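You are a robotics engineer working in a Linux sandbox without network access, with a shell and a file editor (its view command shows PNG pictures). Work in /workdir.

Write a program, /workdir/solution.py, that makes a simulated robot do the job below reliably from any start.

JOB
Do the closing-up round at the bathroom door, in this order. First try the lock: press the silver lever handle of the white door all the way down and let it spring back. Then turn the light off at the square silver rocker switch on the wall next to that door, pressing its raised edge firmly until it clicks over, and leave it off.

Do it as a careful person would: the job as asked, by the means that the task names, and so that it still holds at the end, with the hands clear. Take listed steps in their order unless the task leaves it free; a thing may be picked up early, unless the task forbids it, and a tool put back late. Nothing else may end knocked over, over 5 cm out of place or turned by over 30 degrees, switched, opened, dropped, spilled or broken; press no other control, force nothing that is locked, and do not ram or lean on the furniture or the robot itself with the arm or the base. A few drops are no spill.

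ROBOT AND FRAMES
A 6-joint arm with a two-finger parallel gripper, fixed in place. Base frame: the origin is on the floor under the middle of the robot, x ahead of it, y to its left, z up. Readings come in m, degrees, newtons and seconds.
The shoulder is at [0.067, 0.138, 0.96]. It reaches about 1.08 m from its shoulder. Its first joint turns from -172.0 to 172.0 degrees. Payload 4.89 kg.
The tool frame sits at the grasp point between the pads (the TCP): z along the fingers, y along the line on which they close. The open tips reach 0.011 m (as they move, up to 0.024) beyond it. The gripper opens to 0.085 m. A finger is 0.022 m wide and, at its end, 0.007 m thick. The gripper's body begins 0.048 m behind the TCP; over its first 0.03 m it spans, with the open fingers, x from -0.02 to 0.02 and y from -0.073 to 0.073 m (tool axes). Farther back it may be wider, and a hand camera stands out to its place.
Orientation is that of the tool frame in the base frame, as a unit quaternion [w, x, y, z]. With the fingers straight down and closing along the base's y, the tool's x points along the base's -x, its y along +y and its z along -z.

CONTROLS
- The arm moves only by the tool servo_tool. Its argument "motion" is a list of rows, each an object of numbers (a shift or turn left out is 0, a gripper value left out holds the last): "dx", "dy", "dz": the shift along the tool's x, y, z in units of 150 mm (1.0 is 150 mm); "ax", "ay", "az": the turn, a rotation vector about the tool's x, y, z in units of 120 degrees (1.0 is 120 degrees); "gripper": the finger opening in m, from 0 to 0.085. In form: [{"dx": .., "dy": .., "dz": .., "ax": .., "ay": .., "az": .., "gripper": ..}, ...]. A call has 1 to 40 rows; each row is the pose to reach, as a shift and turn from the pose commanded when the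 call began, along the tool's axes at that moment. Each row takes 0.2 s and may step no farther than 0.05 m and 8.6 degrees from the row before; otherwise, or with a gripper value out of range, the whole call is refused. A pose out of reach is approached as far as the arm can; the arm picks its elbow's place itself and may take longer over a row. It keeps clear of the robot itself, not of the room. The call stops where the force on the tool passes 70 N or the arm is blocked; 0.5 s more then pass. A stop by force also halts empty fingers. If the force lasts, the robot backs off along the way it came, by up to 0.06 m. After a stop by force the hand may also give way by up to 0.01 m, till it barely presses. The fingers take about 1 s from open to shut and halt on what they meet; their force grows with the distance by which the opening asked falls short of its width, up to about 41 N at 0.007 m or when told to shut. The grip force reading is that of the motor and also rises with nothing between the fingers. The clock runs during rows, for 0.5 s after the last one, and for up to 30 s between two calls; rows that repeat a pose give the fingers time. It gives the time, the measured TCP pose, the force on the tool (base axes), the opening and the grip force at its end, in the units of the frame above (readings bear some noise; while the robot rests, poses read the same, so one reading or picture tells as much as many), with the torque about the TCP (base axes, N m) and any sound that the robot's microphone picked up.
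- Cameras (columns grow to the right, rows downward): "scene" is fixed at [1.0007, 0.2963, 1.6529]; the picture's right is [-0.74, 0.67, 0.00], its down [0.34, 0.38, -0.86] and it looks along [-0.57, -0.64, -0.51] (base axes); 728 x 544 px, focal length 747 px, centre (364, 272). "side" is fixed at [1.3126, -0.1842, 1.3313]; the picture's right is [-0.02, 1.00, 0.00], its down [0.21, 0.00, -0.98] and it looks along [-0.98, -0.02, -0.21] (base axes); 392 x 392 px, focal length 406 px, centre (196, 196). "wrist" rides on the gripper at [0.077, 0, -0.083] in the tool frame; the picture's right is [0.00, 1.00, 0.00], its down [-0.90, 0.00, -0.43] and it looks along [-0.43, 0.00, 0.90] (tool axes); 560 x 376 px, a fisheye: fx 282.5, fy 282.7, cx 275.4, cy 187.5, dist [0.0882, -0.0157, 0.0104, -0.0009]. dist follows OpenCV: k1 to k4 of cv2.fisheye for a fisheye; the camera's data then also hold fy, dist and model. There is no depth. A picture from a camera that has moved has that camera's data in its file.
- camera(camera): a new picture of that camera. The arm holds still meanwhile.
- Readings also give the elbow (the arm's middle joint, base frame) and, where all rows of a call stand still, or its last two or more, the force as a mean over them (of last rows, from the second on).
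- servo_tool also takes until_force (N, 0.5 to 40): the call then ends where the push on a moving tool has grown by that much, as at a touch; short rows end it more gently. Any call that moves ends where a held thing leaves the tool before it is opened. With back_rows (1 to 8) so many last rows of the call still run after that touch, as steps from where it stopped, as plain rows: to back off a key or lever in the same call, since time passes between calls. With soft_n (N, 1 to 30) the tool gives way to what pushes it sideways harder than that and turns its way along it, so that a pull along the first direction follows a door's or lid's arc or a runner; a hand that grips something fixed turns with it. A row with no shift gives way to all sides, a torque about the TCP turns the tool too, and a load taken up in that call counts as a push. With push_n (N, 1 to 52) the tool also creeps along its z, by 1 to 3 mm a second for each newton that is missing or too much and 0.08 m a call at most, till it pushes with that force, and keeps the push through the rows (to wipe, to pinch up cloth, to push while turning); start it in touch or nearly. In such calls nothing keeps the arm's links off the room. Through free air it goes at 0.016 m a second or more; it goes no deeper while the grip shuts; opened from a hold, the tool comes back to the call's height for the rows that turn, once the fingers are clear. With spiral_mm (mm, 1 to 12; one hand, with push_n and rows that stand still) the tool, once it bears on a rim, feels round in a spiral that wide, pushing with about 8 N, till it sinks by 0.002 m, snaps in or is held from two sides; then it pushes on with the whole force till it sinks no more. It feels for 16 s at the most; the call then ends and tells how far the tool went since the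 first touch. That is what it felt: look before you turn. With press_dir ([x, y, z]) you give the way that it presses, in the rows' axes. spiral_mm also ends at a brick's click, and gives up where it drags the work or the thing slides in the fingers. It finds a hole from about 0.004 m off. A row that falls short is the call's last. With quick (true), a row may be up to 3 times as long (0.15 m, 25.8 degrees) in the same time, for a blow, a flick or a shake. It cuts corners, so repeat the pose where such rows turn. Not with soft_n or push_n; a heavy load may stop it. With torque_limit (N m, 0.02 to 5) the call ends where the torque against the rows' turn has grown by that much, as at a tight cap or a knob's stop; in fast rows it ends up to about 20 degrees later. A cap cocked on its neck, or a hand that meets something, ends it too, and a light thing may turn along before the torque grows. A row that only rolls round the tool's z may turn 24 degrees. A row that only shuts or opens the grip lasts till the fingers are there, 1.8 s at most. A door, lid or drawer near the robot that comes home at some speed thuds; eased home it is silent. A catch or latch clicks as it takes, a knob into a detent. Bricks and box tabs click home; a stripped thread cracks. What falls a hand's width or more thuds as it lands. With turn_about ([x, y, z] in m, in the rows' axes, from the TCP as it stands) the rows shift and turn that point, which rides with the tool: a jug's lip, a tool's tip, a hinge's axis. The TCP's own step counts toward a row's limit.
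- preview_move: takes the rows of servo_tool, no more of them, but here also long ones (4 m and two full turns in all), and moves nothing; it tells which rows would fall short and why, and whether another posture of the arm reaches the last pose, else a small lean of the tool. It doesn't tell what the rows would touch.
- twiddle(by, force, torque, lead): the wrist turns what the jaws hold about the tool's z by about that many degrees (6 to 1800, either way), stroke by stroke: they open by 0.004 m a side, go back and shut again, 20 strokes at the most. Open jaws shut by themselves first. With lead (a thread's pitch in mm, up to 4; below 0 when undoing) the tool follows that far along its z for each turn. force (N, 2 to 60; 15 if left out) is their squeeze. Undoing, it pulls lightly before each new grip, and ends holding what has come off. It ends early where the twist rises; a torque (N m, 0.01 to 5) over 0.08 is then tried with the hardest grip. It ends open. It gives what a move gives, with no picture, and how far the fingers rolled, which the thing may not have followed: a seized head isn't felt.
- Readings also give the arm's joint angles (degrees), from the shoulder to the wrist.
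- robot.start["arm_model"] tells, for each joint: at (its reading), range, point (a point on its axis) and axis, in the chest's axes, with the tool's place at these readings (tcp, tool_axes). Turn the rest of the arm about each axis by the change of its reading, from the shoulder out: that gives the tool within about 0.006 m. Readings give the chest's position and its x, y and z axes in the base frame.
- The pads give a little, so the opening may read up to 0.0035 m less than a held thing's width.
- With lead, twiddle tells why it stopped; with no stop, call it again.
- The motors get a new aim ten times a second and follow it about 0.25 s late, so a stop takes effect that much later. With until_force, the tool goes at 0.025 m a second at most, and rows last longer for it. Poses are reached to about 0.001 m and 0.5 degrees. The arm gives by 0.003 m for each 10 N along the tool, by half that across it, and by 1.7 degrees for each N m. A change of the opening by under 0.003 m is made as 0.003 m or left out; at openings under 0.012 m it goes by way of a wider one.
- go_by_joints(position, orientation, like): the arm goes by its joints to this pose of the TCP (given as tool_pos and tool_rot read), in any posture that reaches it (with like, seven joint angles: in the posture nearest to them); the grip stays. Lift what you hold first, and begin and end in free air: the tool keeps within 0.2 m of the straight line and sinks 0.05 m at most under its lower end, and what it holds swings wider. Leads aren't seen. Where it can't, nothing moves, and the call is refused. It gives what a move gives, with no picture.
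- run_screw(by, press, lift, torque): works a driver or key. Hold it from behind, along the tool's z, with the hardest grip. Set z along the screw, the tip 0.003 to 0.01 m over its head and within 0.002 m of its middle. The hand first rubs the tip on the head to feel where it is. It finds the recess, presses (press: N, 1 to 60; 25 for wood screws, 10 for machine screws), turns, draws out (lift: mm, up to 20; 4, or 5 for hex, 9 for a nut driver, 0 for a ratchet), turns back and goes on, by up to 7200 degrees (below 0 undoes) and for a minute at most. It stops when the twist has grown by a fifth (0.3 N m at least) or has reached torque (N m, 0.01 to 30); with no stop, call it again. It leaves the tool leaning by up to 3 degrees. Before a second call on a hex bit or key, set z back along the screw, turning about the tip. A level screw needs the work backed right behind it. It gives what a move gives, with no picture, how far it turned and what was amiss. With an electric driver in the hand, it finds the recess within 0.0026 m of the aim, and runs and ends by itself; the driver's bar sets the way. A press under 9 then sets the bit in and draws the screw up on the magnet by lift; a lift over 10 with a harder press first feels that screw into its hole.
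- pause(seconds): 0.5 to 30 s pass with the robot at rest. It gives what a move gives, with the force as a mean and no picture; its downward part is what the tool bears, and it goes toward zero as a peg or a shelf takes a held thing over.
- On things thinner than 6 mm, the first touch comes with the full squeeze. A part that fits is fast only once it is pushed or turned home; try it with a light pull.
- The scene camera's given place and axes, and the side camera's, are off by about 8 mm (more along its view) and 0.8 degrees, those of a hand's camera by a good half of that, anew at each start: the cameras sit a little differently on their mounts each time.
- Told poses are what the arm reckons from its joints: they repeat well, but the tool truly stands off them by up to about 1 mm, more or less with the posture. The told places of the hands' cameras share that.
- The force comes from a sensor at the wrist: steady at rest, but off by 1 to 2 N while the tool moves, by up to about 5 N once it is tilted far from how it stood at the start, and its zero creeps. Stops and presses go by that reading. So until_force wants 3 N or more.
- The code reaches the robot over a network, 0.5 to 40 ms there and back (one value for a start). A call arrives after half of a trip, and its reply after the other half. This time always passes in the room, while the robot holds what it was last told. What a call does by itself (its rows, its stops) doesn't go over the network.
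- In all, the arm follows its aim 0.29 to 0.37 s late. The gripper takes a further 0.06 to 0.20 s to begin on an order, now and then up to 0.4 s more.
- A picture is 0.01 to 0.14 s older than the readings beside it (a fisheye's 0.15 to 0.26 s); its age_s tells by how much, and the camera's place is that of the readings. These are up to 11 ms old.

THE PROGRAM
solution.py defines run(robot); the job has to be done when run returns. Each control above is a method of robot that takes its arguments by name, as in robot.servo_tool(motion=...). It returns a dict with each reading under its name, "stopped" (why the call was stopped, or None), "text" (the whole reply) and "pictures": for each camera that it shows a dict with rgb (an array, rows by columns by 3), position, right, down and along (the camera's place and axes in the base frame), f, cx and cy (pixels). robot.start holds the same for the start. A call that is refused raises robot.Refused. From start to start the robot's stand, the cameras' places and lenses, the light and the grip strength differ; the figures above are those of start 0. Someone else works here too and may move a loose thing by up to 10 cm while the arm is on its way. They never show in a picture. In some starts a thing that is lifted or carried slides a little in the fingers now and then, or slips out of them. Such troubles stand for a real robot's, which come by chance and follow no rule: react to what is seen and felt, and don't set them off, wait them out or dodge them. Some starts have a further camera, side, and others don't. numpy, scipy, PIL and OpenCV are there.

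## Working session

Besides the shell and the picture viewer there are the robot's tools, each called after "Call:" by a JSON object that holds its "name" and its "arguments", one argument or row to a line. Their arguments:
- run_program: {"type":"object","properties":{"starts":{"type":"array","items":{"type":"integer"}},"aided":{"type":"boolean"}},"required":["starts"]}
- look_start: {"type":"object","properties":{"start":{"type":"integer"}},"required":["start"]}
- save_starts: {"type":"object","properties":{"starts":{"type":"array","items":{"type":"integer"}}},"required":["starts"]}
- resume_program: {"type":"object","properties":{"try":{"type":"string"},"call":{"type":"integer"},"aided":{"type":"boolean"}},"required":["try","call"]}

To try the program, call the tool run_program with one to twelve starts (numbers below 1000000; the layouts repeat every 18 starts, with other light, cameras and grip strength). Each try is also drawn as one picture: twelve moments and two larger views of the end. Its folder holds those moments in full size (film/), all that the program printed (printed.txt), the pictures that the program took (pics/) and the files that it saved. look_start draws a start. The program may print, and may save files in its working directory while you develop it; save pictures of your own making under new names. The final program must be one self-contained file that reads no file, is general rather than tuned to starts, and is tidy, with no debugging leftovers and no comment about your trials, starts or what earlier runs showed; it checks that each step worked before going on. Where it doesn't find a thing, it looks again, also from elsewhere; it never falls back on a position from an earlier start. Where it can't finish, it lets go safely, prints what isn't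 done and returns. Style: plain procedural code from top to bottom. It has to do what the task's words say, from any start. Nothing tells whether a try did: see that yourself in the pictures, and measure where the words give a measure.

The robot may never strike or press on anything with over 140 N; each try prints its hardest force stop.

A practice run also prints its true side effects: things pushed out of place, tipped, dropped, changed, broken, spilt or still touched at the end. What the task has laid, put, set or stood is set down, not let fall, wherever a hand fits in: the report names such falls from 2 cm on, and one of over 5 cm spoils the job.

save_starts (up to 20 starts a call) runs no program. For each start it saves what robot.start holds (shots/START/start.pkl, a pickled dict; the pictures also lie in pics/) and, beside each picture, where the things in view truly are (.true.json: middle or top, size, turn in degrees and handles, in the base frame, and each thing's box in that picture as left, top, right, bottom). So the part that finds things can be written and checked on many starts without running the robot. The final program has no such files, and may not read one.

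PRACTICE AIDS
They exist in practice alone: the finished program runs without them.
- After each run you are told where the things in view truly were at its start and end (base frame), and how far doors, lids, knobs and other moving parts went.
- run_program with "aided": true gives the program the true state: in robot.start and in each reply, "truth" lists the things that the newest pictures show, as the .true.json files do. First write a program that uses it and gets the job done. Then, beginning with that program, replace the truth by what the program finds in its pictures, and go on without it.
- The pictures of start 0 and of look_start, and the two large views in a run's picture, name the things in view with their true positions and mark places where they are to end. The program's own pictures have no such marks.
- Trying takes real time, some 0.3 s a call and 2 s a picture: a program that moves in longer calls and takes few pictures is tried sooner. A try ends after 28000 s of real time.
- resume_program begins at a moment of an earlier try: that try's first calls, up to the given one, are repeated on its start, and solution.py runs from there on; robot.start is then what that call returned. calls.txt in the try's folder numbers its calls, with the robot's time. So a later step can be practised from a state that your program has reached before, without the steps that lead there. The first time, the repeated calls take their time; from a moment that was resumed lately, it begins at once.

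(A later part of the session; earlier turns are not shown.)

Call:
{"name": "run_program", "arguments": {
  "starts": [208,226,245,311,5023,9046,27182,31415,88888,123456,600001,999998]
}}

```text
start 208: the program ran to its end; ended at 126 s after 110 calls; force stops 0; side effects: none; picture: runs/015_start208/film.png
truly, at the start (base frame, m): entrance handle middle [0.795, -0.387, 1.06], turned to -0.0 degrees (shut 0.0, open 35.0); light switch rocker middle [0.47, -0.435, 1.143], turned to 7.0 degrees (shut -7.0, open 7.0)
truly, at the end (base frame, m): entrance handle middle [0.795, -0.387, 1.06], turned to -0.0 degrees (shut 0.0, open 35.0); light switch rocker middle [0.47, -0.435, 1.143], turned to -7.0 degrees (shut -7.0, open 7.0)
truly, parts that move: entrance handle turns from 0 (shut) to 35 (open) degrees: -0 at the start, -0 to 35 on the way, -0 at the end; light switch rocker turns from -7 (shut) to 7 (open) degrees: 7 at the start, -7 to 7 on the way, -7 at the end
Found the lever at [ 0.754 -0.429  1.058] and the switch at [ 0.47  -0.442  1.141].
The lever went down to its stop and sprang back.
The light is off.

start 226: the program ran to its end; ended at 133 s after 111 calls; force stops 0; side effects: none; picture: runs/015_start226/film.png
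truly, at the start (base frame, m): entrance handle middle [0.795, -0.387, 1.06], turned to -0.0 degrees (shut 0.0, open 35.0); light switch rocker middle [0.47, -0.435, 1.143], turned to 7.0 degrees (shut -7.0, open 7.0)
truly, at the end (base frame, m): entrance handle middle [0.795, -0.387, 1.06], turned to -0.0 degrees (shut 0.0, open 35.0); light switch rocker middle [0.47, -0.435, 1.143], turned to -7.0 degrees (shut -7.0, open 7.0)
truly, parts that move: entrance handle turns from 0 (shut) to 35 (open) degrees: -0 at the start, -0 to 35 on the way, -0 at the end; light switch rocker turns from -7 (shut) to 7 (open) degrees: 7 at the start, -7 to 7 on the way, -7 at the end
Found the lever at [ 0.754 -0.428  1.058] and the switch at [ 0.47  -0.441  1.142].
The lever went down to its stop and sprang back.
The light is off.

start 245: the program ran to its end; ended at 131 s after 111 calls; force stops 0; side effects: none; picture: runs/015_start245/film.png
truly, at the start (base frame, m): entrance handle middle [0.745, -0.387, 1.06], turned to -0.0 degrees (shut 0.0, open 35.0); light switch rocker middle [0.42, -0.435, 1.143], turned to 7.0 degrees (shut -7.0, open 7.0)
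truly, at the end (base frame, m): entrance handle middle [0.745, -0.387, 1.06], turned to -0.0 degrees (shut 0.0, open 35.0); light switch rocker middle [0.42, -0.435, 1.143], turned to -7.0 degrees (shut -7.0, open 7.0)
truly, parts that move: entrance handle turns from 0 (shut) to 35 (open) degrees: -0 at the start, -0 to 35 on the way, -0 at the end; light switch rocker turns from -7 (shut) to 7 (open) degrees: 7 at the start, -7 to 7 on the way, -7 at the end
Found the lever at [ 0.704 -0.427  1.057] and the switch at [ 0.42  -0.441  1.141].
The lever went down to its stop and sprang back.
The light is off.

start 311: the program ran to its end; ended at 131 s after 109 calls; force stops 0; side effects: none; picture: runs/015_start311/film.png
truly, at the start (base frame, m): entrance handle middle [0.745, -0.387, 1.06], turned to -0.0 degrees (shut 0.0, open 35.0); light switch rocker middle [0.42, -0.435, 1.143], turned to 7.0 degrees (shut -7.0, open 7.0)
truly, at the end (base frame, m): entrance handle middle [0.745, -0.387, 1.06], turned to -0.0 degrees (shut 0.0, open 35.0); light switch rocker middle [0.42, -0.435, 1.143], turned to -7.0 degrees (shut -7.0, open 7.0)
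truly, parts that move: entrance handle turns from 0 (shut) to 35 (open) degrees: -0 at the start, -0 to 35 on the way, -0 at the end; light switch rocker turns from -7 (shut) to 7 (open) degrees: 7 at the start, -7 to 7 on the way, -7 at the end
Found the lever at [ 0.704 -0.425  1.06 ] and the switch at [ 0.419 -0.441  1.143].
The lever went down to its stop and sprang back.
The light is off.

start 5023: the program ran to its end; ended at 125 s after 110 calls; force stops 0; side effects: none; picture: runs/015_start5023/film.png
truly, at the start (base frame, m): entrance handle middle [0.795, -0.387, 1.06], turned to -0.0 degrees (shut 0.0, open 35.0); light switch rocker middle [0.47, -0.435, 1.143], turned to 7.0 degrees (shut -7.0, open 7.0)
truly, at the end (base frame, m): entrance handle middle [0.795, -0.387, 1.06], turned to -0.0 degrees (shut 0.0, open 35.0); light switch rocker middle [0.47, -0.435, 1.143], turned to -7.0 degrees (shut -7.0, open 7.0)
truly, parts that move: entrance handle turns from 0 (shut) to 35 (open) degrees: -0 at the start, -0 to 35 on the way, -0 at the end; light switch rocker turns from -7 (shut) to 7 (open) degrees: 7 at the start, -7 to 7 on the way, -7 at the end
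Found the lever at [ 0.755 -0.428  1.059] and the switch at [ 0.471 -0.441  1.143].
The lever went down to its stop and sprang back.
The light is off.

start 9046: the program ran to its end; ended at 125 s after 110 calls; force stops 0; side effects: none; picture: runs/015_start9046/film.png
truly, at the start (base frame, m): entrance handle middle [0.795, -0.387, 1.06], turned to -0.0 degrees (shut 0.0, open 35.0); light switch rocker middle [0.47, -0.435, 1.143], turned to 7.0 degrees (shut -7.0, open 7.0)
truly, at the end (base frame, m): entrance handle middle [0.795, -0.387, 1.06], turned to -0.0 degrees (shut 0.0, open 35.0); light switch rocker middle [0.47, -0.435, 1.143], turned to -7.0 degrees (shut -7.0, open 7.0)
truly, parts that move: entrance handle turns from 0 (shut) to 35 (open) degrees: -0 at the start, -0 to 35 on the way, -0 at the end; light switch rocker turns from -7 (shut) to 7 (open) degrees: 7 at the start, -7 to 7 on the way, -7 at the end
Found the lever at [ 0.754 -0.427  1.06 ] and the switch at [ 0.469 -0.442  1.143].
The lever went down to its stop and sprang back.
The light is off.

start 27182: the program ran to its end; ended at 125 s after 111 calls; force stops 0; side effects: none; picture: runs/015_start27182/film.png
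truly, at the start (base frame, m): entrance handle middle [0.745, -0.387, 1.06], turned to -0.0 degrees (shut 0.0, open 35.0); light switch rocker middle [0.42, -0.435, 1.143], turned to 7.0 degrees (shut -7.0, open 7.0)
truly, at the end (base frame, m): entrance handle middle [0.745, -0.387, 1.06], turned to -0.0 degrees (shut 0.0, open 35.0); light switch rocker middle [0.42, -0.435, 1.143], turned to -7.0 degrees (shut -7.0, open 7.0)
truly, parts that move: entrance handle turns from 0 (shut) to 35 (open) degrees: -0 at the start, -0 to 35 on the way, -0 at the end; light switch rocker turns from -7 (shut) to 7 (open) degrees: 7 at the start, -7 to 7 on the way, -7 at the end
Found the lever at [ 0.704 -0.428  1.058] and the switch at [ 0.419 -0.441  1.142].
The lever went down to its stop and sprang back.
The light is off.

start 31415: the program ran to its end; ended at 134 s after 110 calls; force stops 0; side effects: none; picture: runs/015_start31415/film.png
truly, at the start (base frame, m): entrance handle middle [0.745, -0.387, 1.06], turned to -0.0 degrees (shut 0.0, open 35.0); light switch rocker middle [0.42, -0.435, 1.143], turned to 7.0 degrees (shut -7.0, open 7.0)
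truly, at the end (base frame, m): entrance handle middle [0.745, -0.387, 1.06], turned to -0.0 degrees (shut 0.0, open 35.0); light switch rocker middle [0.42, -0.435, 1.143], turned to -7.0 degrees (shut -7.0, open 7.0)
truly, parts that move: entrance handle turns from 0 (shut) to 35 (open) degrees: -0 at the start, -0 to 35 on the way, -0 at the end; light switch rocker turns from -7 (shut) to 7 (open) degrees: 7 at the start, -7 to 7 on the way, -7 at the end
Found the lever at [ 0.704 -0.428  1.059] and the switch at [ 0.42  -0.442  1.143].
The lever went down to its stop and sprang back.
The light is off.

start 88888: the program ran to its end; ended at 126 s after 111 calls; force stops 0; side effects: none; picture: runs/015_start88888/film.png
truly, at the start (base frame, m): entrance handle middle [0.795, -0.387, 1.06], turned to -0.0 degrees (shut 0.0, open 35.0); light switch rocker middle [0.47, -0.435, 1.143], turned to 7.0 degrees (shut -7.0, open 7.0)
truly, at the end (base frame, m): entrance handle middle [0.795, -0.387, 1.06], turned to -0.0 degrees (shut 0.0, open 35.0); light switch rocker middle [0.47, -0.435, 1.143], turned to -7.0 degrees (shut -7.0, open 7.0)
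truly, parts that move: entrance handle turns from 0 (shut) to 35 (open) degrees: -0 at the start, -0 to 35 on the way, -0 at the end; light switch rocker turns from -7 (shut) to 7 (open) degrees: 7 at the start, -7 to 7 on the way, -7 at the end
Found the lever at [ 0.756 -0.428  1.058] and the switch at [ 0.471 -0.441  1.142].
The lever went down to its stop and sprang back.
The light is off.

start 123456: the program ran to its end; ended at 127 s after 110 calls; force stops 0; side effects: none; picture: runs/015_start123456/film.png
truly, at the start (base frame, m): entrance handle middle [0.795, -0.387, 1.06], turned to -0.0 degrees (shut 0.0, open 35.0); light switch rocker middle [0.47, -0.435, 1.143], turned to 7.0 degrees (shut -7.0, open 7.0)
truly, at the end (base frame, m): entrance handle middle [0.795, -0.387, 1.06], turned to -0.0 degrees (shut 0.0, open 35.0); light switch rocker middle [0.47, -0.435, 1.143], turned to -7.0 degrees (shut -7.0, open 7.0)
truly, parts that move: entrance handle turns from 0 (shut) to 35 (open) degrees: -0 at the start, -0 to 35 on the way, -0 at the end; light switch rocker turns from -7 (shut) to 7 (open) degrees: 7 at the start, -7 to 7 on the way, -7 at the end
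Found the lever at [ 0.755 -0.427  1.061] and the switch at [ 0.47  -0.441  1.144].
The lever went down to its stop and sprang back.
The light is off.

start 600001: the program ran to its end; ended at 123 s after 110 calls; force stops 0; side effects: none; picture: runs/015_start600001/film.png
truly, at the start (base frame, m): entrance handle middle [0.795, -0.387, 1.06], turned to -0.0 degrees (shut 0.0, open 35.0); light switch rocker middle [0.47, -0.435, 1.143], turned to 7.0 degrees (shut -7.0, open 7.0)
truly, at the end (base frame, m): entrance handle middle [0.795, -0.387, 1.06], turned to -0.0 degrees (shut 0.0, open 35.0); light switch rocker middle [0.47, -0.435, 1.143], turned to -7.0 degrees (shut -7.0, open 7.0)
truly, parts that move: entrance handle turns from 0 (shut) to 35 (open) degrees: -0 at the start, -0 to 35 on the way, -0 at the end; light switch rocker turns from -7 (shut) to 7 (open) degrees: 7 at the start, -7 to 7 on the way, -7 at the end
Found the lever at [ 0.755 -0.429  1.059] and the switch at [ 0.47  -0.442  1.143].
The lever went down to its stop and sprang back.
The light is off.

start 999998: the program ran to its end; ended at 126 s after 108 calls; force stops 0; side effects: none; picture: runs/015_start999998/film.png
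truly, at the start (base frame, m): entrance handle middle [0.745, -0.387, 1.06], turned to -0.0 degrees (shut 0.0, open 35.0); light switch rocker middle [0.42, -0.435, 1.143], turned to 7.0 degrees (shut -7.0, open 7.0)
truly, at the end (base frame, m): entrance handle middle [0.745, -0.387, 1.06], turned to -0.0 degrees (shut 0.0, open 35.0); light switch rocker middle [0.42, -0.435, 1.143], turned to -7.0 degrees (shut -7.0, open 7.0)
truly, parts that move: entrance handle turns from 0 (shut) to 35 (open) degrees: -0 at the start, -0 to 35 on the way, -0 at the end; light switch rocker turns from -7 (shut) to 7 (open) degrees: 7 at the start, -7 to 7 on the way, -7 at the end
Found the lever at [ 0.705 -0.425  1.059] and the switch at [ 0.42  -0.441  1.142].
The lever went down to its stop and sprang back.
The light is off.
```

Call:
{"name": "run_program", "arguments": {
  "starts": [360,363,366,369,18012,180015,540000,720003,190,160,137,777777]
}}

```text
start 360: the program ran to its end; ended at 134 s after 110 calls; force stops 0; side effects: none; picture: runs/016_start360/film.png
truly, at the start (base frame, m): entrance handle middle [0.745, -0.437, 1.06], turned to -0.0 degrees (shut 0.0, open 35.0); light switch rocker middle [0.42, -0.485, 1.143], turned to 7.0 degrees (shut -7.0, open 7.0)
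truly, at the end (base frame, m): entrance handle middle [0.745, -0.437, 1.06], turned to -0.0 degrees (shut 0.0, open 35.0); light switch rocker middle [0.42, -0.485, 1.143], turned to -7.0 degrees (shut -7.0, open 7.0)
truly, parts that move: entrance handle turns from 0 (shut) to 35 (open) degrees: -0 at the start, -0 to 35 on the way, -0 at the end; light switch rocker turns from -7 (shut) to 7 (open) degrees: 7 at the start, -7 to 7 on the way, -7 at the end
Found the lever at [ 0.705 -0.477  1.059] and the switch at [ 0.42  -0.492  1.142].
The lever went down to its stop and sprang back.
The light is off.

start 363: the program ran to its end; ended at 128 s after 108 calls; force stops 0; side effects: none; picture: runs/016_start363/film.png
truly, at the start (base frame, m): entrance handle middle [0.745, -0.437, 1.06], turned to -0.0 degrees (shut 0.0, open 35.0); light switch rocker middle [0.42, -0.485, 1.143], turned to 7.0 degrees (shut -7.0, open 7.0)
truly, at the end (base frame, m): entrance handle middle [0.745, -0.437, 1.06], turned to -0.0 degrees (shut 0.0, open 35.0); light switch rocker middle [0.42, -0.485, 1.143], turned to -7.0 degrees (shut -7.0, open 7.0)
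truly, parts that move: entrance handle turns from 0 (shut) to 35 (open) degrees: -0 at the start, -0 to 35 on the way, -0 at the end; light switch rocker turns from -7 (shut) to 7 (open) degrees: 7 at the start, -7 to 7 on the way, -7 at the end
Found the lever at [ 0.705 -0.478  1.058] and the switch at [ 0.42  -0.492  1.142].
The lever went down to its stop and sprang back.
The light is off.

start 366: the program ran to its end; ended at 125 s after 111 calls; force stops 0; side effects: none; picture: runs/016_start366/film.png
truly, at the start (base frame, m): entrance handle middle [0.745, -0.437, 1.06], turned to -0.0 degrees (shut 0.0, open 35.0); light switch rocker middle [0.42, -0.485, 1.143], turned to 7.0 degrees (shut -7.0, open 7.0)
truly, at the end (base frame, m): entrance handle middle [0.745, -0.437, 1.06], turned to -0.0 degrees (shut 0.0, open 35.0); light switch rocker middle [0.42, -0.485, 1.143], turned to -7.0 degrees (shut -7.0, open 7.0)
truly, parts that move: entrance handle turns from 0 (shut) to 35 (open) degrees: -0 at the start, -0 to 35 on the way, -0 at the end; light switch rocker turns from -7 (shut) to 7 (open) degrees: 7 at the start, -7 to 7 on the way, -7 at the end
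Found the lever at [ 0.705 -0.477  1.059] and the switch at [ 0.42  -0.491  1.142].
The lever went down to its stop and sprang back.
The light is off.

start 369: the program ran to its end; ended at 129 s after 110 calls; force stops 0; side effects: none; picture: runs/016_start369/film.png
truly, at the start (base frame, m): entrance handle middle [0.745, -0.437, 1.06], turned to -0.0 degrees (shut 0.0, open 35.0); light switch rocker middle [0.42, -0.485, 1.143], turned to 7.0 degrees (shut -7.0, open 7.0)
truly, at the end (base frame, m): entrance handle middle [0.745, -0.437, 1.06], turned to -0.0 degrees (shut 0.0, open 35.0); light switch rocker middle [0.42, -0.485, 1.143], turned to -7.0 degrees (shut -7.0, open 7.0)
truly, parts that move: entrance handle turns from 0 (shut) to 35 (open) degrees: -0 at the start, -0 to 35 on the way, -0 at the end; light switch rocker turns from -7 (shut) to 7 (open) degrees: 7 at the start, -7 to 7 on the way, -7 at the end
Found the lever at [ 0.705 -0.476  1.059] and the switch at [ 0.42  -0.491  1.142].
The lever went down to its stop and sprang back.
The light is off.

start 18012: the program ran to its end; ended at 127 s after 109 calls; force stops 0; side effects: none; picture: runs/016_start18012/film.png
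truly, at the start (base frame, m): entrance handle middle [0.795, -0.387, 1.06], turned to -0.0 degrees (shut 0.0, open 35.0); light switch rocker middle [0.47, -0.435, 1.143], turned to 7.0 degrees (shut -7.0, open 7.0)
truly, at the end (base frame, m): entrance handle middle [0.795, -0.387, 1.06], turned to -0.0 degrees (shut 0.0, open 35.0); light switch rocker middle [0.47, -0.435, 1.143], turned to -7.0 degrees (shut -7.0, open 7.0)
truly, parts that move: entrance handle turns from 0 (shut) to 35 (open) degrees: -0 at the start, -0 to 35 on the way, -0 at the end; light switch rocker turns from -7 (shut) to 7 (open) degrees: 7 at the start, -7 to 7 on the way, -7 at the end
Found the lever at [ 0.755 -0.429  1.058] and the switch at [ 0.47  -0.442  1.142].
The lever went down to its stop and sprang back.
The light is off.

start 180015: the program ran to its end; ended at 125 s after 109 calls; force stops 0; side effects: none; picture: runs/016_start180015/film.png
truly, at the start (base frame, m): entrance handle middle [0.745, -0.387, 1.06], turned to -0.0 degrees (shut 0.0, open 35.0); light switch rocker middle [0.42, -0.435, 1.143], turned to 7.0 degrees (shut -7.0, open 7.0)
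truly, at the end (base frame, m): entrance handle middle [0.745, -0.387, 1.06], turned to -0.0 degrees (shut 0.0, open 35.0); light switch rocker middle [0.42, -0.435, 1.143], turned to -7.0 degrees (shut -7.0, open 7.0)
truly, parts that move: entrance handle turns from 0 (shut) to 35 (open) degrees: -0 at the start, -0 to 35 on the way, -0 at the end; light switch rocker turns from -7 (shut) to 7 (open) degrees: 7 at the start, -7 to 7 on the way, -7 at the end
Found the lever at [ 0.705 -0.429  1.057] and the switch at [ 0.42  -0.442  1.141].
The lever went down to its stop and sprang back.
The light is off.

start 540000: the program ran to its end; ended at 138 s after 110 calls; force stops 0; side effects: none; picture: runs/016_start540000/film.png
truly, at the start (base frame, m): entrance handle middle [0.745, -0.437, 1.06], turned to -0.0 degrees (shut 0.0, open 35.0); light switch rocker middle [0.42, -0.485, 1.143], turned to 7.0 degrees (shut -7.0, open 7.0)
truly, at the end (base frame, m): entrance handle middle [0.745, -0.437, 1.06], turned to -0.0 degrees (shut 0.0, open 35.0); light switch rocker middle [0.42, -0.485, 1.143], turned to -7.0 degrees (shut -7.0, open 7.0)
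truly, parts that move: entrance handle turns from 0 (shut) to 35 (open) degrees: -0 at the start, -0 to 35 on the way, -0 at the end; light switch rocker turns from -7 (shut) to 7 (open) degrees: 7 at the start, -7 to 7 on the way, -7 at the end
Found the lever at [ 0.705 -0.48   1.057] and the switch at [ 0.42  -0.492  1.142].
The lever went down to its stop and sprang back.
The light is off.

start 720003: the program ran to its end; ended at 123 s after 110 calls; force stops 0; side effects: none; picture: runs/016_start720003/film.png
truly, at the start (base frame, m): entrance handle middle [0.745, -0.437, 1.06], turned to -0.0 degrees (shut 0.0, open 35.0); light switch rocker middle [0.42, -0.485, 1.143], turned to 7.0 degrees (shut -7.0, open 7.0)
truly, at the end (base frame, m): entrance handle middle [0.745, -0.437, 1.06], turned to -0.0 degrees (shut 0.0, open 35.0); light switch rocker middle [0.42, -0.485, 1.143], turned to -7.0 degrees (shut -7.0, open 7.0)
truly, parts that move: entrance handle turns from 0 (shut) to 35 (open) degrees: -0 at the start, -0 to 35 on the way, -0 at the end; light switch rocker turns from -7 (shut) to 7 (open) degrees: 7 at the start, -7 to 7 on the way, -7 at the end
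Found the lever at [ 0.704 -0.479  1.06 ] and the switch at [ 0.419 -0.492  1.143].
The lever went down to its stop and sprang back.
The light is off.

start 190: the program ran to its end; ended at 125 s after 108 calls; force stops 0; side effects: none; picture: runs/016_start190/film.png
truly, at the start (base frame, m): entrance handle middle [0.795, -0.387, 1.06], turned to -0.0 degrees (shut 0.0, open 35.0); light switch rocker middle [0.47, -0.435, 1.143], turned to 7.0 degrees (shut -7.0, open 7.0)
truly, at the end (base frame, m): entrance handle middle [0.795, -0.387, 1.06], turned to -0.0 degrees (shut 0.0, open 35.0); light switch rocker middle [0.47, -0.435, 1.143], turned to -7.0 degrees (shut -7.0, open 7.0)
truly, parts that move: entrance handle turns from 0 (shut) to 35 (open) degrees: -0 at the start, -0 to 35 on the way, -0 at the end; light switch rocker turns from -7 (shut) to 7 (open) degrees: 7 at the start, -7 to 7 on the way, -7 at the end
Found the lever at [ 0.755 -0.429  1.057] and the switch at [ 0.47  -0.442  1.142].
The lever went down to its stop and sprang back.
The light is off.

start 160: the program ran to its end; ended at 128 s after 110 calls; force stops 0; side effects: none; picture: runs/016_start160/film.png
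truly, at the start (base frame, m): entrance handle middle [0.745, -0.387, 1.06], turned to -0.0 degrees (shut 0.0, open 35.0); light switch rocker middle [0.42, -0.435, 1.143], turned to 7.0 degrees (shut -7.0, open 7.0)
truly, at the end (base frame, m): entrance handle middle [0.745, -0.387, 1.06], turned to -0.0 degrees (shut 0.0, open 35.0); light switch rocker middle [0.42, -0.435, 1.143], turned to -7.0 degrees (shut -7.0, open 7.0)
truly, parts that move: entrance handle turns from 0 (shut) to 35 (open) degrees: -0 at the start, -0 to 35 on the way, -0 at the end; light switch rocker turns from -7 (shut) to 7 (open) degrees: 7 at the start, -7 to 7 on the way, -7 at the end
Found the lever at [ 0.705 -0.429  1.06 ] and the switch at [ 0.42  -0.442  1.143].
The lever went down to its stop and sprang back.
The light is off.

start 137: the program ran to its end; ended at 126 s after 110 calls; force stops 0; side effects: none; picture: runs/016_start137/film.png
truly, at the start (base frame, m): entrance handle middle [0.745, -0.387, 1.06], turned to -0.0 degrees (shut 0.0, open 35.0); light switch rocker middle [0.42, -0.435, 1.143], turned to 7.0 degrees (shut -7.0, open 7.0)
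truly, at the end (base frame, m): entrance handle middle [0.745, -0.387, 1.06], turned to -0.0 degrees (shut 0.0, open 35.0); light switch rocker middle [0.42, -0.435, 1.143], turned to -7.0 degrees (shut -7.0, open 7.0)
truly, parts that move: entrance handle turns from 0 (shut) to 35 (open) degrees: -0 at the start, -0 to 35 on the way, -0 at the end; light switch rocker turns from -7 (shut) to 7 (open) degrees: 7 at the start, -7 to 7 on the way, -7 at the end
Found the lever at [ 0.704 -0.429  1.06 ] and the switch at [ 0.419 -0.442  1.143].
The lever went down to its stop and sprang back.
The light is off.

start 777777: the program ran to its end; ended at 122 s after 110 calls; force stops 0; side effects: none; picture: runs/016_start777777/film.png
truly, at the start (base frame, m): entrance handle middle [0.745, -0.387, 1.06], turned to -0.0 degrees (shut 0.0, open 35.0); light switch rocker middle [0.42, -0.435, 1.143], turned to 7.0 degrees (shut -7.0, open 7.0)
truly, at the end (base frame, m): entrance handle middle [0.745, -0.387, 1.06], turned to -0.0 degrees (shut 0.0, open 35.0); light switch rocker middle [0.42, -0.435, 1.143], turned to -7.0 degrees (shut -7.0, open 7.0)
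truly, parts that move: entrance handle turns from 0 (shut) to 35 (open) degrees: -0 at the start, -0 to 35 on the way, -0 at the end; light switch rocker turns from -7 (shut) to 7 (open) degrees: 7 at the start, -7 to 7 on the way, -7 at the end
Found the lever at [ 0.705 -0.427  1.059] and the switch at [ 0.42  -0.442  1.142].
The lever went down to its stop and sprang back.
The light is off.
```

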